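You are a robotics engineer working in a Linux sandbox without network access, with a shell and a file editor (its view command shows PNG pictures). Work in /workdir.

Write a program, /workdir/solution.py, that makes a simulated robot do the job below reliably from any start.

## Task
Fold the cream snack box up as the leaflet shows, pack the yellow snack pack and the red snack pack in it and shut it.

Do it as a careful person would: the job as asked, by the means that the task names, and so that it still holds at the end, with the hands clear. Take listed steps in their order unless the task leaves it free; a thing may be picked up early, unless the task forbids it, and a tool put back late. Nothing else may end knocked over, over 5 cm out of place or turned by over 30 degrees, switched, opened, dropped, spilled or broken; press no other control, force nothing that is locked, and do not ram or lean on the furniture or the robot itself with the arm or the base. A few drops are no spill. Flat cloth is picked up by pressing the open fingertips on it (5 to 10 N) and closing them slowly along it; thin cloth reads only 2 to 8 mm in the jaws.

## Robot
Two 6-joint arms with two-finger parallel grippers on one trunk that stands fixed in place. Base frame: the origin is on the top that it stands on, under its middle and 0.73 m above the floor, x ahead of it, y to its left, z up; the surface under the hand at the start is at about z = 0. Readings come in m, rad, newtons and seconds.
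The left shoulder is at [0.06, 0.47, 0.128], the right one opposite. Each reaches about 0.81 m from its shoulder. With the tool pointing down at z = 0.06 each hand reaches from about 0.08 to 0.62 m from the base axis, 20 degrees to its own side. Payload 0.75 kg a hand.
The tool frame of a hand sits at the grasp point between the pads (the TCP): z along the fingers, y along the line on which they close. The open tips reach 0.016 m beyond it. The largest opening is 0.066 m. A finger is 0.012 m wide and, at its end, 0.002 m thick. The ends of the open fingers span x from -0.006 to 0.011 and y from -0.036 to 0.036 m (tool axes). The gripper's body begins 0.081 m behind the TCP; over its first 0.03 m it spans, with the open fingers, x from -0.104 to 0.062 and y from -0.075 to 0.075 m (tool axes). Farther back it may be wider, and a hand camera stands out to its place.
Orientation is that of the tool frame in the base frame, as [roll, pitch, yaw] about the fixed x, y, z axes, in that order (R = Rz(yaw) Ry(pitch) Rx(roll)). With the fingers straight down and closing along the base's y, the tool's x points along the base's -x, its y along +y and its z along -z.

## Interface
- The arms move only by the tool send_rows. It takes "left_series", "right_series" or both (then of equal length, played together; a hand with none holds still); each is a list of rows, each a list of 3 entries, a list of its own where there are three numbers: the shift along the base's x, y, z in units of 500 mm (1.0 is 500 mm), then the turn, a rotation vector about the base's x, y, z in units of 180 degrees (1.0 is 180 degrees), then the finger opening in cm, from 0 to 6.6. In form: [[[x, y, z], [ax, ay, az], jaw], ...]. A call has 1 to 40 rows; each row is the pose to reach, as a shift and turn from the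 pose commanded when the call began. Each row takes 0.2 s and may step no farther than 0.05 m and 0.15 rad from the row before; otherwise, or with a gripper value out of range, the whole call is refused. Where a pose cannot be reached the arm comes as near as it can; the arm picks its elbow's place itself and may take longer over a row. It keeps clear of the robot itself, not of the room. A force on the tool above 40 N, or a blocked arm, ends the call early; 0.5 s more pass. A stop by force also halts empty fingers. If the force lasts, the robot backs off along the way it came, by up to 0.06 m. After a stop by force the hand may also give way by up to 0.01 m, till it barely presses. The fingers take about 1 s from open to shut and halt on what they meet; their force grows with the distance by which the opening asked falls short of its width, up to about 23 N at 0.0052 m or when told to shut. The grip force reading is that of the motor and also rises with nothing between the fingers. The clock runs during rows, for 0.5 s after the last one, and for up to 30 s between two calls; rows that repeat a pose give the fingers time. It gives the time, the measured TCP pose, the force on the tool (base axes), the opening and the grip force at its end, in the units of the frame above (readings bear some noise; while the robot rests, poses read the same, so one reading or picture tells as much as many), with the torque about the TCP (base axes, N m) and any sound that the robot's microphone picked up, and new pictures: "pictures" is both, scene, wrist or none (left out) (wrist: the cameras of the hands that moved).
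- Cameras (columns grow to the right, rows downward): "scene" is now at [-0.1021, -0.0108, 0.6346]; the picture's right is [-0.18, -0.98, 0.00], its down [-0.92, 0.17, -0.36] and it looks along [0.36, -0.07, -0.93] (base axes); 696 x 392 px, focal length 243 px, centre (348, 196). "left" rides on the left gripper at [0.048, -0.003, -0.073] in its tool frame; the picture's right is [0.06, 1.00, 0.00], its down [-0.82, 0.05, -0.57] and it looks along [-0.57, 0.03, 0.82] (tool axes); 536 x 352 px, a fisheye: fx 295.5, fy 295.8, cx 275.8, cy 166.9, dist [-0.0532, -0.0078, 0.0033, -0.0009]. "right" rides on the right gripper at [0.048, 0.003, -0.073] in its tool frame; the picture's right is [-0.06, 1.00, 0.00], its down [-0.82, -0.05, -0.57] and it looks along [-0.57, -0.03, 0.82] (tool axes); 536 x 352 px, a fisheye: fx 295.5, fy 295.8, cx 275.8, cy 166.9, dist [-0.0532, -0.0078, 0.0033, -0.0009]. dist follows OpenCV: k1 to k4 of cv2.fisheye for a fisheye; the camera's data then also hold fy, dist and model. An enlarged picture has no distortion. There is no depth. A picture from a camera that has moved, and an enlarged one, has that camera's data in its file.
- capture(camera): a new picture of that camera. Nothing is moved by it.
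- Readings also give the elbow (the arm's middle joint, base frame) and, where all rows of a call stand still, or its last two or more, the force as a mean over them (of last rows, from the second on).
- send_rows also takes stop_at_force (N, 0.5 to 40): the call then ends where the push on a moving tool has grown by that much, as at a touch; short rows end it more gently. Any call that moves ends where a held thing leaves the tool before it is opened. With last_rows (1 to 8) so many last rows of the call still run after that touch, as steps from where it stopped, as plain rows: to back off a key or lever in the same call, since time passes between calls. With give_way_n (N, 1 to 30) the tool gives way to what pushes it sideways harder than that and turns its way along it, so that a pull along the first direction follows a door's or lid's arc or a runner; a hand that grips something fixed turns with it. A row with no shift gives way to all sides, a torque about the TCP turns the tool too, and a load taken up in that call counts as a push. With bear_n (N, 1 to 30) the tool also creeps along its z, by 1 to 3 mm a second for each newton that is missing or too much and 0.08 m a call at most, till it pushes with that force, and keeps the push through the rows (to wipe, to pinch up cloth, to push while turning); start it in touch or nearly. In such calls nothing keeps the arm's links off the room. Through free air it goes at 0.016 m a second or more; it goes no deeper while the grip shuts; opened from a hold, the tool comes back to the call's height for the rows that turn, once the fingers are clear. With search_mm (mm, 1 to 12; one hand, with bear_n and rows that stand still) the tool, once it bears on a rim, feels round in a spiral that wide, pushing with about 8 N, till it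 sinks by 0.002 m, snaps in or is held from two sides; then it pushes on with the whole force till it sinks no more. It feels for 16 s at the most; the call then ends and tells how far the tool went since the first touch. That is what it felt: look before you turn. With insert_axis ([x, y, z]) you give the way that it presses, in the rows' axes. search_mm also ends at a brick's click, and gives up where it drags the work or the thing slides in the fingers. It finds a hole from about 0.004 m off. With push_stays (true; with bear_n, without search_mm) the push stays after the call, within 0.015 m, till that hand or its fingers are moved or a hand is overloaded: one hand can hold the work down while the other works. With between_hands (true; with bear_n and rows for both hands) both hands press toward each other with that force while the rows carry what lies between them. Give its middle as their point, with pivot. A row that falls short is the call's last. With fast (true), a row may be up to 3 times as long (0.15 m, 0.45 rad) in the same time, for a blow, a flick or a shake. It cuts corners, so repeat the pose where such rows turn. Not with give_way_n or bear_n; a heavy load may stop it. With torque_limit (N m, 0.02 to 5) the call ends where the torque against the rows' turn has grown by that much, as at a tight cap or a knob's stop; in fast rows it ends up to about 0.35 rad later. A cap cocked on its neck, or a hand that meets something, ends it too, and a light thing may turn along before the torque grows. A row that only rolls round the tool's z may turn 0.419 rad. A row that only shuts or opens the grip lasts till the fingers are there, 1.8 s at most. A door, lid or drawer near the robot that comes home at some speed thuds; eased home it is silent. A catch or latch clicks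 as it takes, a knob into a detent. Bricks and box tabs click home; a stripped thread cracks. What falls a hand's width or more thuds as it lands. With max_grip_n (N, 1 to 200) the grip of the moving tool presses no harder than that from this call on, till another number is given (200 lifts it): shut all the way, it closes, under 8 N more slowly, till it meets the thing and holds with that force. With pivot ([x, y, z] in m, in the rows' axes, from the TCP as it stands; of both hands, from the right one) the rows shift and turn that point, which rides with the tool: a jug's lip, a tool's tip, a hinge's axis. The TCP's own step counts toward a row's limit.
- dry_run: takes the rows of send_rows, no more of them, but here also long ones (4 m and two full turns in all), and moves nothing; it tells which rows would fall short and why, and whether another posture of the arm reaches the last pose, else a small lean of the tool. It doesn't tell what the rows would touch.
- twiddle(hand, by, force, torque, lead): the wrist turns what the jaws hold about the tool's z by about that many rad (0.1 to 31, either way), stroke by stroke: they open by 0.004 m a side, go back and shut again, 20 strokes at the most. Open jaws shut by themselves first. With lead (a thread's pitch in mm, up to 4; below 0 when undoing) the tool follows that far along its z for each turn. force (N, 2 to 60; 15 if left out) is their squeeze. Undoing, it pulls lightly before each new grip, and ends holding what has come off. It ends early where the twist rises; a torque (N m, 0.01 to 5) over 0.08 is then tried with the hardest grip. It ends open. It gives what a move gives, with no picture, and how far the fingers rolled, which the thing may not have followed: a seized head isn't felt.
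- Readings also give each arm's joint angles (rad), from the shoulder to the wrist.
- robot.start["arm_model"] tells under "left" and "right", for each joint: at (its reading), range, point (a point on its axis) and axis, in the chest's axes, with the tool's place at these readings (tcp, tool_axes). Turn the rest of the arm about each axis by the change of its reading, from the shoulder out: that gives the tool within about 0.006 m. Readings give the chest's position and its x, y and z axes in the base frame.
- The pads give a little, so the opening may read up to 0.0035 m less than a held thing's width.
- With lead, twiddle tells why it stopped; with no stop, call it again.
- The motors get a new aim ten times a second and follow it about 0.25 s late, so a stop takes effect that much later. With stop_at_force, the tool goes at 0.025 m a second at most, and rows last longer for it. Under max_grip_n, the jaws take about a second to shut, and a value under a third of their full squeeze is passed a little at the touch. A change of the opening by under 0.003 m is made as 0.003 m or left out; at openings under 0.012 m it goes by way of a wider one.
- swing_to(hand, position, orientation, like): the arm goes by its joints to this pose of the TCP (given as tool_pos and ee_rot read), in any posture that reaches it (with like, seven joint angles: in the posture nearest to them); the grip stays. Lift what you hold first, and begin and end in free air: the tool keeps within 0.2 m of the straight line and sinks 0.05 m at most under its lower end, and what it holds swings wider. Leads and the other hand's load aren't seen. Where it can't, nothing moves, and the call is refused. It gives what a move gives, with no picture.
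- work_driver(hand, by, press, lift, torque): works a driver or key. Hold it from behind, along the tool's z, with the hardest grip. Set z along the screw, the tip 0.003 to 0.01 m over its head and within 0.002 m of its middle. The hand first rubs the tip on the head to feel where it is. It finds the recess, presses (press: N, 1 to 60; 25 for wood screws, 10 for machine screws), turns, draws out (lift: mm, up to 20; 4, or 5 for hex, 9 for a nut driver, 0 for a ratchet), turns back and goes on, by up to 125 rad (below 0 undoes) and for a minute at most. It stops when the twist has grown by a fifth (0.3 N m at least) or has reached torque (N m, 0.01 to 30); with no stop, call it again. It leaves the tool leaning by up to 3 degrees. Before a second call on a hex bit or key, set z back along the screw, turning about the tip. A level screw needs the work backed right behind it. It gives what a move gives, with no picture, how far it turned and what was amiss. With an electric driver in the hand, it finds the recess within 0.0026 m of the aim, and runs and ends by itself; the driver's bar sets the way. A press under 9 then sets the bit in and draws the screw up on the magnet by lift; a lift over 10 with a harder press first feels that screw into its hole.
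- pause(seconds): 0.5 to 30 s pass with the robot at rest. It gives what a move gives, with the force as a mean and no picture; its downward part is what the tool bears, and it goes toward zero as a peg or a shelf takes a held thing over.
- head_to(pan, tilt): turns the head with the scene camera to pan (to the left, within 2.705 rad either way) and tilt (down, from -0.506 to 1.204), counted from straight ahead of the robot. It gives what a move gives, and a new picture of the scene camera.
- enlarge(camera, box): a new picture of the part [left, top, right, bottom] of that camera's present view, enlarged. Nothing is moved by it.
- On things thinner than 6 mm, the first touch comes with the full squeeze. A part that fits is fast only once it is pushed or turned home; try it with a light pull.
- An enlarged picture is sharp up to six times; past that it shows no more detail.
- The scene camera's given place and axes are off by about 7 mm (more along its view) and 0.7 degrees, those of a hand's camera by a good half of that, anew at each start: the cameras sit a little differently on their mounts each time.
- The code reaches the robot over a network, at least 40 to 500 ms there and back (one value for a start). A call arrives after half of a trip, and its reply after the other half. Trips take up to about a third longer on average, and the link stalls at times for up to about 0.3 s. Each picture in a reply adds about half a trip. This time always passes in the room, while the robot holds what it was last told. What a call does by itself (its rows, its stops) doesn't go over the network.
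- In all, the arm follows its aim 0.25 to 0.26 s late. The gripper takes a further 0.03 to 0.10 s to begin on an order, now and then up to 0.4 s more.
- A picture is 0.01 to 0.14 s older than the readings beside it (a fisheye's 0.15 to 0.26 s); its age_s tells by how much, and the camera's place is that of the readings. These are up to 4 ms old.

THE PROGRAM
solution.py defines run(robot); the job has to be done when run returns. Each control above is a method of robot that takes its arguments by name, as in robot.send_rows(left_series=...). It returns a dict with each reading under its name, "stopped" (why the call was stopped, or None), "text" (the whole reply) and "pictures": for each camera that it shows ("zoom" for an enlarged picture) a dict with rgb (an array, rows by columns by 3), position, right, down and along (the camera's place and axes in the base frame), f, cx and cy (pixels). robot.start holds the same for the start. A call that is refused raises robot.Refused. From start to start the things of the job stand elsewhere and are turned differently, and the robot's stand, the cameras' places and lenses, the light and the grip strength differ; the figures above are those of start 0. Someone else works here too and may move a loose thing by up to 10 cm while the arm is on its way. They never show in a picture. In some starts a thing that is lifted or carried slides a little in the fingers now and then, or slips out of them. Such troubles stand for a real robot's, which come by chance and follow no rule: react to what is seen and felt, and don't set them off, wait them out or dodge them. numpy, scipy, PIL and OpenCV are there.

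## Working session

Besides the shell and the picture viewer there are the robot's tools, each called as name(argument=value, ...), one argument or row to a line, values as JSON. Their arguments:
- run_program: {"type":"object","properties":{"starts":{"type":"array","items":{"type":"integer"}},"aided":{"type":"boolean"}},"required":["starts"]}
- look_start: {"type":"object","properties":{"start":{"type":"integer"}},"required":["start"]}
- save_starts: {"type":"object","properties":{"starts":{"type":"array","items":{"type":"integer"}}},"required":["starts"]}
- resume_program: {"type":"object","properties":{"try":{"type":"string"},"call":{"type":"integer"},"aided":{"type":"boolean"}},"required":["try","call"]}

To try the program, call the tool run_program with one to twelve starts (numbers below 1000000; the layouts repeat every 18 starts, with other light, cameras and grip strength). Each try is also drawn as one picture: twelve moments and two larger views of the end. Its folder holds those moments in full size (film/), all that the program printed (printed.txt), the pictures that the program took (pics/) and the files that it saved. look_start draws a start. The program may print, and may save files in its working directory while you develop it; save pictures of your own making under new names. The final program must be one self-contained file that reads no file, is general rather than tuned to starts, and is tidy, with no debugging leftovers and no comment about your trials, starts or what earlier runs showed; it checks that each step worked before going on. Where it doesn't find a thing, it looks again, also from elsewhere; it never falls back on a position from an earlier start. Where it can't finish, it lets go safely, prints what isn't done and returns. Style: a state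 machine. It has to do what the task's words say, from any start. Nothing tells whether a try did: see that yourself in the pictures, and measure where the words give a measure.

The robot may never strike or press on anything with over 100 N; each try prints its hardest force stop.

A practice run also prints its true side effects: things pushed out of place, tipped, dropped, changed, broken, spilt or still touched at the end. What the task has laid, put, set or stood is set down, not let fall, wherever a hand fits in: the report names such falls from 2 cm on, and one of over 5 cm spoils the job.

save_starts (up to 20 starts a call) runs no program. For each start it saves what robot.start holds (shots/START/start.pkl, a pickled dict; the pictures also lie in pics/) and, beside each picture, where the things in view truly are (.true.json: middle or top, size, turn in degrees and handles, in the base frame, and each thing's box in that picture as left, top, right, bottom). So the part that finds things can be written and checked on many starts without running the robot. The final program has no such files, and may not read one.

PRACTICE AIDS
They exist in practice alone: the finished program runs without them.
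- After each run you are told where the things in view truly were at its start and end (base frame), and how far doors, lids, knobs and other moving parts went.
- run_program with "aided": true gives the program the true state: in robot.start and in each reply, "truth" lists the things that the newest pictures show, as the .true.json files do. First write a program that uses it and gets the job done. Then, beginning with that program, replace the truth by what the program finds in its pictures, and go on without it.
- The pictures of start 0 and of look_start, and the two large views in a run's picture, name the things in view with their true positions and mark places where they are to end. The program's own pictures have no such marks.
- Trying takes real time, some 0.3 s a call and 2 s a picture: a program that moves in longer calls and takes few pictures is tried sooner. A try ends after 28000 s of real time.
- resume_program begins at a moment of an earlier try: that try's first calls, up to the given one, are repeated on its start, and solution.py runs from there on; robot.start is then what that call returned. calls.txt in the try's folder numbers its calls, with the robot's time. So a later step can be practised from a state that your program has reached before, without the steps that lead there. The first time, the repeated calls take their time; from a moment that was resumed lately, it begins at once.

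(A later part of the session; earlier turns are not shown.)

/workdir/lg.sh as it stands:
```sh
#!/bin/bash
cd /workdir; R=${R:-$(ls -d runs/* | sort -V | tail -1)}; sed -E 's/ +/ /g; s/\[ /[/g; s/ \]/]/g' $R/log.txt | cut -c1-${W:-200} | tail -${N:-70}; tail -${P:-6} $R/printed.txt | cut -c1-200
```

resume_program(
  try="049_start6",
  call=425,
  aided=true,
)

```text
start 6: the program crashed; ended at 901 s after 38 calls; force stops 1, the hardest at 43 N; side effects: order box front is still touched; order box inner is still touched; picture: runs/051_start6/film.png
truly, at the start (base frame, m): cream snack box middle [0.135, -0.14, 0.002], turned -180.0 degrees; yellow snack pack middle [0.164, 0.227, 0.02], turned -94.0 degrees; cream snack box inside top [0.135, -0.142, 0.003], turned -180.0 degrees; red snack pack middle [0.16, 0.133, 0.02], turned -90.0 degrees; box leaflet middle [0.461, -0.215, 0.133], turned -86.0 degrees; cream snack box left side middle [0.255, -0.139, 0.002], turned to 0.0 degrees (shut 90.0, open 0.0); cream snack box left back ear middle [0.255, -0.251, 0.002], turned to 0.0 degrees (shut 90.0, open 0.0); cream snack box left front ear middle [0.254, -0.027, 0.002], turned to -0.0 degrees (shut 90.0, open 0.0); small board middle [0.162, 0.18, 0.005], turned -92.0 degrees; cream snack box back wall middle [0.135, -0.252, 0.002], turned to -0.0 degrees (shut 90.0, open 0.0); cream snack box front wall middle [0.135, -0.028, 0.002], turned to -0.0 degrees (shut 90.0, open 0.0); cream snack box inner wall middle [0.134, 0.03, 0.002], turned to -0.0 degrees (shut 90.0, open 0.0); cream snack box left lid wing middle [0.245, -0.362, 0.002], turned to 0.0 degrees (shut 90.0, open 0.0); cream snack box wall top middle [0.135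, 0.001, 0.002], turned to -0.0 degrees (shut 90.0, open 0.0); cream snack box lid middle [0.136, -0.359, 0.002], turned to 0.0 degrees (shut 90.0, open 0.0); cream snack box right side middle [0.015, -0.14, 0.002], turned to 0.0 degrees (shut 90.0, open 0.0)
truly, at the end (base frame, m): cream snack box middle [0.197, -0.184, 0.013], turned 169.0 degrees; yellow snack pack middle [0.164, 0.227, 0.02], turned -94.0 degrees; cream snack box inside top [0.196, -0.186, 0.015], turned 169.0 degrees; red snack pack middle [0.16, 0.133, 0.02], turned -90.0 degrees; cream snack box inner wall middle [0.211, -0.11, 0.051], turned to 100.6 degrees (shut 90.0, open 0.0); cream snack box front wall middle [0.213, -0.104, 0.051], turned to 90.5 degrees (shut 90.0, open 0.0); cream snack box wall top middle [0.211, -0.111, 0.076], turned to 79.8 degrees (shut 90.0, open 0.0); cream snack box back wall middle [0.175, -0.294, 0.002], turned to 7.9 degrees (shut 90.0, open 0.0); cream snack box left back ear middle [0.244, -0.282, 0.027], turned to 88.3 degrees (shut 90.0, open 0.0); cream snack box right back ear middle [0.116, -0.258, 0.026], turned to 85.8 degrees (shut 90.0, open 0.0); cream snack box left front ear middle [0.276, -0.119, 0.05], turned to 90.0 degrees (shut 90.0, open 0.0); cream snack box left side middle [0.288, -0.206, 0.039], turned to 89.9 degrees (shut 90.0, open 0.0); cream snack box right side middle [0.104, -0.17, 0.039], turned to 91.2 degrees (shut 90.0, open 0.0); cream snack box lid middle [0.155, -0.399, 0.002], turned to -0.0 degrees (shut 90.0, open 0.0); cream snack box left lid wing middle [0.261, -0.423, 0.002], turned to 0.1 degrees (shut 90.0, open 0.0); cream snack box right lid wing middle [0.047, -0.381, 0.002], turned to 0.2 degrees (shut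 90.0, open 0.0)
truly, parts that move: cream snack box left side turns from 90 (shut) to 0 (open) degrees: 0 at the start, 0 to 90.7 on the way, 89.9 at the end; cream snack box left back ear turns from 90 (shut) to 0 (open) degrees: 0 at the start, 0 to 88.4 on the way, 88.3 at the end; cream snack box left front ear turns from 90 (shut) to 0 (open) degrees: -0 at the start, -0 to 94.2 on the way, 90 at the end; cream snack box back wall turns from 90 (shut) to 0 (open) degrees: -0 at the start, -0 to 7.9 on the way, 7.9 at the end; cream snack box front wall turns from 90 (shut) to 0 (open) degrees: -0 at the start, -0 to 90.6 on the way, 90.5 at the end; cream snack box inner wall turns from 90 (shut) to 0 (open) degrees: -0 at the start, -0 to 112.1 on the way, 100.6 at the end; cream snack box left lid wing turns from 90 (shut) to 0 (open) degrees: 0 at the start, 0 to 0.1 on the way, 0.1 at the end; cream snack box wall top turns from 90 (shut) to 0 (open) degrees: -0 at the start, -0 to 96.9 on the way, 79.8 at the end
Traceback (most recent call last):
  File "solution.py", line 939, in run
    pusher.go(pusher.pose()[0],force=np.zeros(3));pusher.go(width=.03);f.note('open',pusher)
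    ~~~~~~~~~^^^^^^^^^^^^^^^^^^^^^^^^^^^^^^^^^^^^
  File "solution.py", line 272, in go
    return self.move([Way(p, R, width, force)], **options)
           ~~~~~~~~~^^^^^^^^^^^^^^^^^^^^^^^^^^^^^^^^^^^^^^
  File "solution.py", line 269, in move
    return self.rig.move({self: ways}, **options)
           ~~~~~~~~~~~~~^^^^^^^^^^^^^^^^^^^^^^^^^
  File "solution.py", line 326, in move
    raise Retry(reply['stopped'] or 'a pose was out of reach')
<run_path>.Retry: stopped in row 2 (right hand): the force on the tool passed its limit at 43 N (the readings are from after the stop); the commanded pose is now the measured one
```

```bash
cd /workdir && N=80 P=0 ./lg.sh | grep -v "LOOK\|hooked" 
```

```text
PLAN 1.66 None left z [-5.3 0. -8.5] x [-8.5 0. 5.3] hold [0. 55. 3.] z [1.8 -1.9 -9.7]
13 roll l [9.4 -77. 16.5] e [9.4 -2.2 -8.4] F [-0.9 3.7 4.3] w40 g4 F89 T96 I58 B2.3 @196,-184,5 169/2
17 settled l [4.4 -83.6 22.1] e [4.4 -8.8 -2.8] F [-2.5 2.4 -7.3] w40 g2 F89 T97 I62 @197,-183,2 169/0
19 eased l [6.9 -81.7 17.8] e [2.4 1.9 -4.3] F [2.1 -6.9 -0.2] w39 g1 F88 T95 I54 @197,-183,2 169/0
22 pinch l [5.7 -86.2 23.9] e [1.3 -2.6 1.8] F [-1.3 2.8 -1.6] w14 g23 F90 T70 I110 @197,-184,1 169/0
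24 tilt3 l [5.7 -85.8 23.9] e [-0. 2.4 0.] F [2.8 -6.7 -0.8] w12 g23 F90 T70 I110 @197,-184,1 169/0
26 tilt6 l [5.7 -85.3 23.6] e [-0. 2.5 -0.4] F [3.6 -7.5 -0.6] w11 g23 F90 T69 I111 @197,-184,1 169/0
28 tilt9 l [5.7 -85. 23.4] e [0. 2.2 -0.1] F [3.5 -7.5 -1.] w10 g23 F90 T69 I111 @197,-184,1 169/0
30 tilt12 l [5.7 -84.7 23.2] e [0. 2.3 -0.2] F [2.7 -8. -0.8] w9 g23 F90 T68 I112 @197,-184,1 169/0
32 tilt15 l [5.6 -84.6 22.8] e [-0.1 2.1 -0.4] F [4.8 -10. -0.5] w8 g23 F90 T68 I112 @197,-184,1 169/0
TEXT 34 heard: click, click
34 back5 l [6. -85.7 22.1] e [0.4 -1.1 -0.7] F [-3.4 8.4 -10.] w11 g23 F90 T80 I100 @197,-184,1 169/0
36 back-3 l [4.7 -82.7 26.8] e [-1.3 2.9 4.7] F [1.7 -2.1 -4.9] w16 g23 F90 T80 I100 @197,-184,1 169/0
!! 38 stopped in row 2 (right hand): the force on the tool passed its limit at 43 N (the readings are from after the stop); the commanded pose is now the measured one
```

```bash
cd /workdir; ls; wc -l src/*.py dev/hook.py dev/e28.py
```

```text
dev
geo.py
last.sh
lg.sh
mk.sh
ortho.py
pics
runs
sheet.py
shots
solution.py
src
start0
  186 src/a_geom.py
  141 src/b_rig.py
  130 src/c_plan.py
  146 src/f_hands.py
  247 src/g_fold.py
   64 dev/hook.py
   26 dev/e28.py
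  940 total
```

```bash
cd /workdir; cat src/a_geom.py src/b_rig.py
```

```text
"""Fold the cream snack box, pack the two snack packs in it and shut it.

One hand holds the box down while the other bends each crease past its place, so that it
springs back to it. The head camera tells where the box is and how far each panel stands.
Lengths are in metres and angles in degrees, but for joints and poses (radians).
"""
import itertools

import cv2
import numpy as np
from scipy.optimize import least_squares
from scipy.spatial.transform import Rotation

MM = 0.001
X, Y, Z = np.eye(3)


class Retry(Exception):
    """A step went otherwise than planned: let go, look again and start it anew."""


class GiveUp(Exception):
    """The job cannot be finished."""


# ---------------------------------------------------------------- geometry

def unit(v):
    v = np.asarray(v, float)
    return v / np.linalg.norm(v, axis=-1, keepdims=True)


def turn(axis, degrees):
    return Rotation.from_rotvec(unit(axis) * np.radians(degrees)).as_matrix()


def about(i, angle):
    """Rotation matrices about base axis i for an array of angles (rad)."""
    angle = np.asarray(angle, float)
    R = np.zeros(angle.shape + (3, 3))
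    j, k = (i + 1) % 3, (i + 2) % 3
    R[..., i, i] = 1
    R[..., j, j] = R[..., k, k] = np.cos(angle)
    R[..., k, j] = np.sin(angle)
    R[..., j, k] = -np.sin(angle)
    return R


def frame(z, y):
    z = unit(z)
    y = unit(y - z * (y @ z))
    return np.column_stack([np.cross(y, z), y, z])


def rotvec(R):
    return Rotation.from_matrix(R).as_rotvec()


def matrix(v):
    return Rotation.from_rotvec(v).as_matrix()


def wrap(angle):
    return (angle + np.pi) % (2 * np.pi) - np.pi


# ---------------------------------------------------------------- the box
# Card coordinates (mm) of the flat blank: x across, y towards the lid, z = 0 on the table.
# Each panel: parent, a point of its crease, its outward direction, its outline.

def half(points):
    return points + [(-x, y) for x, y in points[::-1]]


PANELS = {
    'floor': (None, (0, 0), (0, 1), half([(94, -86.6), (94, 86.6)])),
    'front wall': ('floor', (0, -86.6), (0, -1), half([(94, -86.6), (95.4, -91.6), (95.4, -137.6)])),
    'wall top': ('front wall', (0, -137.6), (0, -1), half([(91.1, -137.6), (91.1, -144.4)])),
    'inner wall': ('wall top', (0, -144.4), (0, -1), half(
        [(91.1, -144.4), (88.2, -191.8), (70.5, -191.8), (68.5, -194.8), (35.5, -194.8), (33.5, -191.8)])),
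    'back wall': ('floor', (0, 86.6), (0, 1), half([(94, 86.6), (94, 137.6)])),
    'lid': ('back wall', (0, 137.6), (0, 1), half([(89.5, 137.6), (89.5, 300.8)])),
    'lid flap': ('lid', (0, 300.8), (0, 1), half([(84.5, 300.8), (73, 343.3)])),
}
SIDES = {'left': -1, 'right': 1}
for _name, _s in SIDES.items():
    PANELS[f'{_name} side'] = ('floor', (94 * _s, 0), (_s, 0),
                               [(94 * _s, -83.3), (145 * _s, -83.3), (145 * _s, 83.3), (94 * _s, 83.3)])
    for _end, _e in (('front', -1), ('back', 1)):
        PANELS[f'{_name} {_end} ear'] = (f'{_name} side', (120 * _s, 83.3 * _e), (0, _e), [
            (x * _s, y * _e) for x, y in ((97, 83.3), (97, 141.7), (133, 141.7), (143, 122), (143, 83.3))])
    PANELS[f'{_name} lid wing'] = ('lid', (89.5 * _s, 219), (_s, 0), [(x * _s, y) for x, y in (
        (89.5, 144), (98, 145.5), (106, 150.5), (115, 159.5), (124, 173), (132.4, 191), (132.4, 278), (89.5, 294))])
CARD = 3 * MM


class Panel:
    """A panel in space. Its axes: along the crease, away from it, and out of its inner face."""

    def __init__(self, name, R, t):
        _, point, outward, outline = PANELS[name]
        point, outward = np.r_[point, 1.5] * MM, np.r_[outward, 0.]
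        axes = np.column_stack([np.cross(outward, Z), outward, Z])
        self.origin, self.axes = R @ point + t, R @ axes
        self.along, self.out, self.inner = self.axes.T
        self.outline = (np.array(outline) * MM - point[:2]) @ axes[:2, :2]
        self.low, self.high = self.outline.min(0), self.outline.max(0)

    def at(self, along, out, inner=0.):
        return self.origin + self.axes @ [along, out, inner]


class Box:
    """The box's place on the table and the angle of each crease."""

    def __init__(self, x, y, yaw, angles=None):
        self.centre, self.yaw, self.R = np.array([x, y, 0.]), yaw, about(2, yaw)
        self.angles = {name: 0. for name in PANELS} | (angles or {})
        self._moves = {'floor': (self.R, self.centre)}

    def bent(self, angles):
        return Box(*self.centre[:2], self.yaw, self.angles | angles)

    def placed(self, x, y, yaw):
        return Box(x, y, yaw, self.angles)

    def at(self, x, y, z=0.):
        """The point with these coordinates (mm) over the floor."""
        return self.centre + self.R @ [x, y, z] * MM

    def move(self, name):
        """Rotation and shift that take the panel from the flat blank to its place."""
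        if name not in self._moves:
            parent, point, outward, _ = PANELS[name]
            R, t = self.move(parent)
            point = np.r_[point, 1.5] * MM
            Q = about(0, np.radians(self.angles[name]) * outward[1]) if outward[1] \
                else about(1, -np.radians(self.angles[name]) * outward[0])
            self._moves[name] = R @ Q, t + R @ (point - Q @ point)
        return self._moves[name]

    def __getitem__(self, name):
        return Panel(name, *self.move(name))

    def solids(self, names=PANELS):
        panels = [self[name] for name in names]
        return [(p.at(*(p.low + p.high) / 2), p.axes, np.r_[p.high - p.low, CARD] / 2) for p in panels]

    def corners(self, names=PANELS):
        panels = [self[name] for name in names]
        return np.vstack([p.origin + p.outline @ p.axes[:, :2].T for p in panels])


# ---------------------------------------------------------------- arm kinematics
# The pose of a hand is that of the point between its fingertips.

SHOULDER = {'left': np.array([.06, .47, .128]), 'right': np.array([.06, -.47, .128])}
UPPER_ARM, FOREARM, HAND, TIP = np.array([.05955, 0, .3]), .3, .216, .016


def links(side, q):
    """Elbow, wrist, fingertip point and tool axes for joint angles q (..., 6)."""
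    R = about(2, q[..., 0]) @ about(1, q[..., 1])
    elbow = SHOULDER[side] + R @ UPPER_ARM
    R = R @ about(1, q[..., 2])
    wrist = elbow + R[..., 2] * FOREARM
    R = R @ about(2, q[..., 3]) @ about(1, q[..., 4]) @ about(2, q[..., 5])
    return elbow, wrist, wrist + R[..., 2] * HAND, R


def solve(side, p, R):
    """Joint angles, elbow up, for these poses; out of reach, the arm comes out straight."""
    w = p - R[..., 2] * HAND - SHOULDER[side]
    length, bend = np.linalg.norm(UPPER_ARM), np.arctan2(UPPER_ARM[0], UPPER_ARM[2])
    e = np.arccos(np.clip(((w * w).sum(-1) - length ** 2 - FOREARM ** 2) / (2 * length * FOREARM), -1, 1))
    waist = np.arctan2(w[..., 1], w[..., 0])
    shoulder = (np.arctan2(np.hypot(w[..., 0], w[..., 1]), w[..., 2]) - bend
                - np.arctan2(FOREARM * np.sin(e), length + FOREARM * np.cos(e)))
    M = np.swapaxes(about(2, waist) @ about(1, shoulder + e + bend), -1, -2) @ R
    return np.stack([waist, shoulder, e + bend, np.arctan2(M[..., 1, 2], M[..., 0, 2]),
                     np.arccos(np.clip(M[..., 2, 2], -1, 1)), np.arctan2(M[..., 2, 1], -M[..., 2, 0])], -1)


def jacobian(side, q):
    *_, p, R = links(side, q + np.vstack([np.zeros(6), np.eye(6) * 1e-5]))
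    return np.vstack([(p[1:] - p[0]).T, rotvec(R[1:] @ R[0].T).T]) / 1e-5


# ---------------------------------------------------------------- moving the arms

JOINT_STIFFNESS = np.array([110, 265, 227, 75, 120, 30.])
OPEN = .066


class Way:
    """A pose of a hand, its opening, and the force that it is to push with there."""

    def __init__(self, p=None, R=None, width=None, force=None):
        self.p, self.R, self.width, self.force = p, R, width, force


class Arm:
    """One arm, driven in true coordinates: offsets, sag, friction and spring are fed forward."""

    def __init__(self, rig, side):
        self.rig, self.side = rig, side
        self.offset, self.shift = np.zeros(6), np.zeros(3)
        self.width = self.opening()
        self.forget()

    def reading(self):
        r = self.rig.reply
        R = Rotation.from_euler('xyz', r[self.side + '_ee_rot']).as_matrix()
        return np.array(r[self.side + '_tool_pos']), R

    def joints(self):
        p, R = self.reading()
        return solve(self.side, p + R[:, 2] * TIP, R)

    def pose_at(self, q):
        *_, p, R = links(self.side, q + self.offset)
        return p + self.shift, R

    def joints_for(self, p, R):
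        return solve(self.side, p - self.shift, R) - self.offset

    def pose(self):
        return self.pose_at(self.joints())

    def opening(self):
        return self.rig.reply[self.side + '_grip_width']

    def felt(self):
        return np.array(self.rig.reply[self.side + '_ft_force'])

    def forget(self):
        """Take the measured pose for the commanded one, as the robot does after a stop."""
        self.sent = self.reading()
        self.p, self.R = self.pose()
        self.force, self.bias, self.heading = np.zeros(3), np.zeros(6), np.zeros(6)

    def command(self, q, force):
        elbow, wrist, tip, _ = links(self.side, q)
        elbow, wrist, tip = (np.array([elbow, wrist, tip]) - SHOULDER[self.side]) @ [np.cos(q[0]), np.sin(q[0]), 0]
        sag = np.radians([0, 2.55 * wrist, .25 + 1.15 * (tip - elbow), 0, 1.2 * (tip - wrist), 0])
        friction = np.radians([.2, max(.2, 1.55 * wrist - .05), .46, .19, .17, .32])
        spring = jacobian(self.side, q)[:3].T @ force / JOINT_STIFFNESS
        *_, p, R = links(self.side, q - sag + friction * self.heading + spring + self.bias)
        return p - R[:, 2] * TIP, R

    def rows(self, ways, step):
        rows, last = [], self.joints_for(self.p, self.R)
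        for way in ways:
            p, R, width, force = (old if new is None else new for old, new in zip(
                (self.p, self.R, self.width, self.force), (way.p, way.R, way.width, way.force)))
            rotation = rotvec(R @ self.R.T)
            n = 1 if step is None else int(max(np.linalg.norm(p - self.p) / step, np.linalg.norm(rotation) / .1,
                                               np.linalg.norm(force - self.force) / 8) - 1e-6) + 1
            for t in np.arange(1, n + 1) / n:
                q = self.joints_for(self.p + (p - self.p) * t, matrix(rotation * t) @ self.R)
                self.heading = np.clip(self.heading + (q - last) / np.radians(.15), -1, 1)
                rows.append((*self.command(q, self.force + (force - self.force) * t),
                             self.width + (width - self.width) * t if width else 0.))
                last = q
            self.p, self.R, self.width, self.force = p, R, width, force
        return rows

    def move(self, ways, **options):
        return self.rig.move({self: ways}, **options)

    def go(self, p=None, R=None, width=None, force=None, **options):
        return self.move([Way(p, R, width, force)], **options)

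    def settle(self, tolerance=1.5 * MM, tries=3):
        """Take out what the joints still lack of the commanded pose."""
        for _ in range(tries):
            if np.linalg.norm(self.pose()[0] - self.p) < tolerance:
                break
            error = self.joints_for(self.p, self.R) - self.joints()
            off = np.abs(error) > np.radians(.08)
            self.bias = np.clip(self.bias + .7 * error * off, -.05, .05)
            self.heading = np.where(off, np.sign(error), self.heading)
            self.go()


class Rig:
    """The robot: both arms and the latest readings."""

    def __init__(self, robot):
        self.robot, self.reply, self.clicks = robot, robot.start, 0
        self.left, self.right = self.arms = Arm(self, 'left'), Arm(self, 'right')

    def other(self, arm):
        return self.right if arm is self.left else self.left

    def call(self, name, **arguments):
        reply = getattr(self.robot, name)(**arguments)
        if 'left_tool_pos' in reply:
            self.reply = reply
        self.clicks += 'click' in reply['text']
        return reply

    def move(self, ways, step=.02, **options):
        """Play ways of one arm or both; with step None, row for row as they are given."""
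        planned = {arm: arm.rows(path, step) for arm, path in ways.items()}
        last = {arm: arm.sent for arm in ways}
        rows = {arm: [] for arm in ways}
        for i in range(max(map(len, planned.values()))):
            goal = {arm: path[min(i, len(path) - 1)] for arm, path in planned.items()}
            change = {arm: (goal[arm][0] - last[arm][0], rotvec(goal[arm][1] @ last[arm][1].T)) for arm in ways}
            n = int(max(max(np.linalg.norm(s) / .048, np.linalg.norm(r) / .145) for s, r in change.values())) + 1
            for arm, (shift, rotation) in change.items():
                rows[arm] += [(last[arm][0] + shift * t, matrix(rotation * t) @ last[arm][1], goal[arm][2])
                              for t in np.arange(1, n + 1) / n]
            last = goal
        for i in range(0, max(map(len, rows.values())), 20):
            series = {arm.side + '_series': [
                [((p - arm.sent[0]) / .5).tolist(), (rotvec(R @ arm.sent[1].T) / np.pi).tolist(),
                 float(np.clip(width * 100, 0, 6.6))] for p, R, width in path[i:i + 20]] for arm, path in rows.items()}
            reply = self.call('send_rows', **series, **options)
            for arm, path in rows.items():
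                arm.sent = path[i:i + 20][-1][:2]
            if reply['stopped'] or 'out of reach' in reply['text']:
                for arm in ways:
                    arm.forget()
                raise Retry(reply['stopped'] or 'a pose was out of reach')
        return reply
```

```bash
cd /workdir; cat src/c_plan.py src/f_hands.py
```

```text
# ---------------------------------------------------------------- keeping clear
# Arms are rows of spheres; everything else is a solid: (centre, axes, half sizes).

FINGER = np.array([(5, 15, 9), (9, 32, 14), (14, 52, 19), (16, 75, 22)]) * MM
BODY = np.array([(0, y, -104, 22) for y in (-56, -28, 0, 28, 56)] + [
    (46, 0, -92, 22), (35, 0, -122, 20), (-82, 0, -138, 30), (-45, 0, -130, 25),
    (0, 0, -135, 36), (0, 0, -172, 36), (0, 0, -210, 38)]) * MM
FOREARM_AT, UPPER_AT = np.linspace(.13, 1, 7)[:, None], np.array([[.5], [.75]])
RADII = np.r_[np.repeat(FINGER[:, 2], 2), BODY[:, 3], [.035] * len(FOREARM_AT), [.05] * len(UPPER_AT)]
FINGER_ENDS, HAND_SPHERES = 6, 2 * len(FINGER) + len(BODY)


def spheres(side, q, width):
    elbow, wrist, tip, R = links(side, q)
    local = np.vstack([[(0, s * (width / 2 + y), -d) for y, d, _ in FINGER for s in (1, -1)], BODY[:, :3]])
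    elbow, wrist = elbow[..., None, :], wrist[..., None, :]
    return np.concatenate([tip[..., None, :] + local @ np.swapaxes(R, -1, -2), wrist + (elbow - wrist) * FOREARM_AT,
                           SHOULDER[side] + (elbow - SHOULDER[side]) * UPPER_AT], -2)


def distance(points, solids):
    """From each point to the nearest solid; below zero inside it."""
    nearest = np.full(points.shape[:-1], np.inf)
    for centre, axes, size in solids:
        d = np.abs((points - centre) @ axes) - size
        nearest = np.minimum(nearest, np.linalg.norm(np.maximum(d, 0), axis=-1) + np.minimum(d.max(-1), 0))
    return nearest


def post(x, y, radius, top):
    """An upright octagonal post, as two slabs that cross and two more between them."""
    return [(np.array([x, y, top / 2 - .05]), about(2, k * np.pi / 4), np.array([radius, radius * .414, top / 2 + .05]))
            for k in range(4)]


def robot_solids():
    solids = post(0, 0, .053, .06) + [(Z * .1, np.eye(3), np.array([.03, .03, .1])),
                                      (np.array([-.05, 0, .37]), turn(Y, -11.5), np.array([.016, .016, .26]))]
    for x, y, _ in SHOULDER.values():
        solids += post(x, y, .102, .025) + [(np.array([x, y, .06]), np.eye(3), np.array([.062, .062, .1])),
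                                            (np.array([x - .14, y, .02]), np.eye(3), np.array([.07, .055, .06]))]
    return solids


ROBOT = robot_solids()


def room(points, solids, skip=0):
    """The least gap between the spheres of an arm, but for the first few, and the solids."""
    return (distance(points[..., skip:, :], solids) - RADII[skip:]).min(-1)


def fixed_room(points, solids):
    """The least gap to the table, the robot's own body and the things that are to stay put."""
    table = (points[..., FINGER_ENDS:, 2] - RADII[FINGER_ENDS:]).min(-1)
    body = (distance(points[..., :-len(UPPER_AT), :], ROBOT) - RADII[:-len(UPPER_AT)]).min(-1)
    return np.minimum.reduce([table + 10 * MM, body, room(points, solids)])


def between(a, b):
    """The least gap between two arms."""
    d = np.linalg.norm(a[..., :, None, :] - b[..., None, :, :], axis=-1) - RADII[:, None] - RADII
    return d.min((-1, -2))


def strain(q):
    """How awkward a posture is: 0 at ease, 1 and more near a limit or with the arm straight."""
    over = np.stack([(q[..., 1] - .95) / .2, (.85 - q[..., 2]) / .4, (q[..., 2] - 2.5) / .4, (np.abs(q[..., 3]) - 1.3) / .9,
                     (.6 - q[..., 4]) / .35, (q[..., 4] - 1.9) / .22, (np.abs(q[..., 5]) - 2.2) / .65], -1)
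    return np.maximum(over, 0).max(-1)


def crowding(gap, ample=.025):
    """The cost of a gap: nothing where it is ample, 1 at a fifth of that, and steeply more below."""
    return (np.maximum(ample - gap, 0) / (.8 * ample)) ** 3


class Choice:
    """The ways in which one arm could pass some points with a fixed tool orientation, and their costs.

    `keys` are (point, box) pairs: the box as it then stands. Fingers may touch the `touched` panels.
    """

    def __init__(self, arm, keys, tools, width, solids, touched, cost=0., keep=25):
        tools = np.array(tools)
        points = np.array([np.broadcast_to(key[0], (len(tools), 3)) for key in keys])
        turned = np.array([key[2] @ tools if len(key) > 2 else tools for key in keys])
        q = solve(arm.side, np.concatenate([points, points[:1] + HOVER * Z]), np.concatenate([turned, turned[:1]]))
        cost = cost + 2 * strain(q).max(0) ** 3
        fit = np.flatnonzero(cost < max(3, np.sort(cost)[:keep][-1] + 1e-9))
        at = spheres(arm.side, q[:, fit], width)
        cost = cost[fit] + crowding(fixed_room(at, solids).min(0))
        rest = [name for name in PANELS if name not in touched]
        cost += crowding(np.min([np.minimum(room(s, box.solids(rest)) + 5 * MM, room(s, box.solids(touched), FINGER_ENDS + 2))
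                                 for s, (_, box, *_) in zip(at, keys)], 0), .015)
        best = np.argsort(cost)[:keep]
        self.arm, self.cost, self.index, self.tools, self.spheres = arm, cost[best], fit[best], tools[fit[best]], at[:, best]


HOVER = .07


def pair(first, second, together=False):
    """The cheapest (cost, i, j) of two arms' choices; `together` if they pass their keys in step."""
    a, b = first.spheres[:, :, None, :HAND_SPHERES + 2], second.spheres[:, None, :, :HAND_SPHERES + 2]
    r = RADII[:HAND_SPHERES + 2]
    gap = np.min([(np.linalg.norm(s[..., None, :] - t[..., None, :, :], axis=-1) - r[:, None] - r).min((-1, -2))
                  for s, t in (zip(a, b) if together else itertools.product(a, b[:1]))], 0)
    cost = first.cost[:, None] + second.cost + crowding(gap, .035)
    i, j = np.unravel_index(np.argmin(cost), cost.shape)
    return cost[i, j], i, j


def leaning(arm, p, tilts=(0, 15, 30, 42, 52), rolls=(-120, -80, -40, 0, 40, 80, 120)):
    """Orientations of a hand that is used as a plain poker, and their tilts."""
    home = unit((SHOULDER[arm.side] - p) * [1, 1, 0])
    down = frame(-Z, np.cross(home, Z))
    ways = [(tilt, azimuth, roll) for tilt in tilts for azimuth in (range(-120, 180, 30) if tilt else [0]) for roll in rolls]
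    tools = [turn(np.cross(Z, turn(Z, azimuth) @ home), tilt) @ turn(Z, roll) @ down for tilt, azimuth, roll in ways]
    return np.array(tools), np.array(ways, float)


def astride(outward, alongs, leans):
    """Orientations with the jaws across a crease: tilted along it, and leaning outward from it."""
    ways = list(itertools.product((1, -1), alongs, leans))
    crease = np.cross(outward, Z)
    tools = [turn(crease, -lean) @ turn(outward, along) @ frame(-Z, outward * flip) for flip, along, lean in ways]
    return np.array(tools), np.array(ways, float)


# ---------------------------------------------------------------- what the hands do

PARKED = np.array([0, -.1, 1.4, 0, 1.8, 0])
HOLD_FORCE = 20


def finger(R, width=0., side=None):
    """The four corners of a fingertip from the hand's point, and the edges that rise from them.

    Shut, both fingers count as one; of open ones, that on the given side.
    """
    faces = ((-2 * MM, -.445), (2 * MM, .445))
    if width:
        faces = np.sign(R[:, 1] @ side) * np.array([(width / 2 - .75 * MM, .0875), (width / 2 + 1.25 * MM, .445)])
    corners = np.array([(x * 6 * MM, y, 0) for x in (1, -1) for y, _ in faces])
    edges = np.array([(x * .36, slope, -1) for x in (1, -1) for _, slope in faces])
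    return corners @ R.T, edges @ R.T


def behind_edge(panel, along, tip, outward, depth, short=0.):
    """Where the hand is when its finger, `depth` past the free edge, bears on the panel from outside."""
    corners, edges = tip
    slope = -(edges @ outward) / edges[:, 2]
    i = np.argmax(slope - .02 * corners[:, 2] / MM)
    flank = unit(Z - outward * slope[i])
    down = flank if flank @ panel.inner > 0 else panel.out
    return panel.at(along, panel.high[1] - short, -CARD / 2) - down * depth - corners[i]


def behind_face(panel, along, out, tip):
    """Where the hand is when its fingertip is over this point of the outer face and bears on it."""
    corners, edges = tip
    p = panel.at(along, out) - corners.mean(0)
    return p + panel.inner * short_of(panel, p, tip)


def short_of(panel, p, tip):
    """How far a finger of the hand at p is from the panel's outer face."""
    corners, edges = tip
    local = ((p + corners + edges * np.arange(0, 70, 2)[:, None, None] * MM).reshape(-1, 3) - panel.origin) @ panel.axes
    over = np.all((local[:, :2] > panel.low) & (local[:, :2] < panel.high), 1)
    return -local[over if over.any() else slice(4), 2].max() - CARD / 2


def sole(tip):
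    """How far the lowest corner of a fingertip lies under the hand's point."""
    return -tip[0][:, 2].min()


class Hands:
    """Moves that the steps are made of. `box` and `solids` are kept up by looking."""

    def __init__(self, rig):
        self.rig, self.box, self.solids = rig, None, []

    def gap(self, arm, q, width):
        other = self.rig.other(arm)
        at = spheres(arm.side, q, width)
        solids = self.solids + (self.box.solids() if self.box else [])
        return np.minimum(fixed_room(at, solids), between(at, spheres(other.side, other.joints(), other.width)))

    def travel(self, arm, goal, width):
        """Take an arm through free air to these joint angles, by the clearest of a few routes."""
        start = arm.joints_for(arm.p, arm.R)

        def raised(q, by):
            return q - np.array([0, 1, -.3, 0, -.3, 0]) * by

        def path(route):
            return np.vstack([np.linspace(a, b, int(np.abs(b - a).max() / .075) + 2)[1:] for a, b in zip(route, route[1:])])

        def cost(route):
            q = path(route)
            return crowding(self.gap(arm, q, max(width, arm.width)), .05).mean() * len(q) + .01 * len(q)

        routes = [[start, goal]]
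        for a, b in itertools.product((0, .25, .5), repeat=2):
            routes.append([start, raised(start, a), raised(goal, b), goal])
        routes += [[start, raised(start, a), np.r_[q0, PARKED[1:]], raised(goal, b), goal]
                   for a, b, q0 in itertools.product((0, .25), (0, .25), (start[0], goal[0]))]
        arm.bias = np.zeros(6)
        arm.move([Way(*arm.pose_at(q), width, np.zeros(3)) for q in path(min(routes, key=cost))], step=None)

    def hover(self, arm, p, R, width=0., height=HOVER):
        self.travel(arm, arm.joints_for(p + Z * height, R), width)

    def park(self, arm):
        """Put an arm out of the head camera's way, and tell the robot anew where it is to be."""
        if np.abs(arm.joints_for(arm.p, arm.R) - PARKED).max() > 1e-4:
            self.travel(arm, PARKED, arm.width)
            p, R = arm.sent
            self.rig.call('swing_to', hand=arm.side, position=p.tolist(),
                          orientation=Rotation.from_matrix(R).as_euler('xyz').tolist())

    def press(self, arm, p, force, tip=None):
        """Set a fingertip down with the hand over the surface point p; tell how much too high it reads."""
        p = p + Z * sole(tip or finger(arm.R))
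        arm.move([Way(p + Z * 8 * MM), Way(p + Z * 3 * MM), Way(p, force=-Z * force)])
        for _ in range(4):
            if arm.felt()[2] > .6 * force:
                return arm.pose()[0][2] - p[2]
            arm.go(arm.p - Z * 2.5 * MM)
        raise Retry('the fingertips met nothing')

    def lift_off(self, arm, height=HOVER):
        p = arm.pose()[0]
        arm.bias = np.zeros(6)
        arm.move([Way(p + Z * 3 * MM, force=np.zeros(3)), Way(p + Z * height)])

    def cast(self, strokes, touched, spots):
        """Choose who pushes, how and where, and who holds the floor down at which spot.

        A stroke is (label, keys, tools for an arm, width); a spot is (x, y, cost).
        """
        best = (np.inf,)
        states = [key[1] for key in strokes[0][1]]
        for pusher in self.rig.arms:
            pushes = [(label, Choice(pusher, keys, tools, width, self.solids, touched, cost))
                      for label, keys, family, width in strokes for tools, cost in [family(pusher)]]
            pushes = [(label, push) for label, push in pushes if push.cost[0] < min(best[0], 50)]
            for x, y, extra in spots if pushes else []:
                p, holder = self.box.at(x, y, 3), self.rig.other(pusher)
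                tools, ways = leaning(holder, p)
                hold = Choice(holder, [(p, box) for box in states], tools, 0., self.solids, ['floor'],
                              extra + .15 * (ways[:, 0] / 45) ** 2 + .03 * np.abs(ways[:, 2]) / 90)
                for label, push in pushes:
                    cost, i, j = pair(push, hold)
                    if cost < best[0]:
                        best = cost, label, pusher, push.tools[i], holder, p, hold.tools[j]
        return best

    def take_up(self, plan, start, width=0.):
        """Bring both hands over their places and hold the floor down."""
        _, _, pusher, R, holder, spot, holding = plan
        self.hover(holder, spot, holding)
        self.hover(pusher, start, R, width)
        self.confirm()
        self.press(holder, spot, HOLD_FORCE)

    def leave(self, plan):
        for arm in plan[2], plan[4]:
            self.lift_off(arm)
        for arm in plan[2], plan[4]:
            self.park(arm)
```

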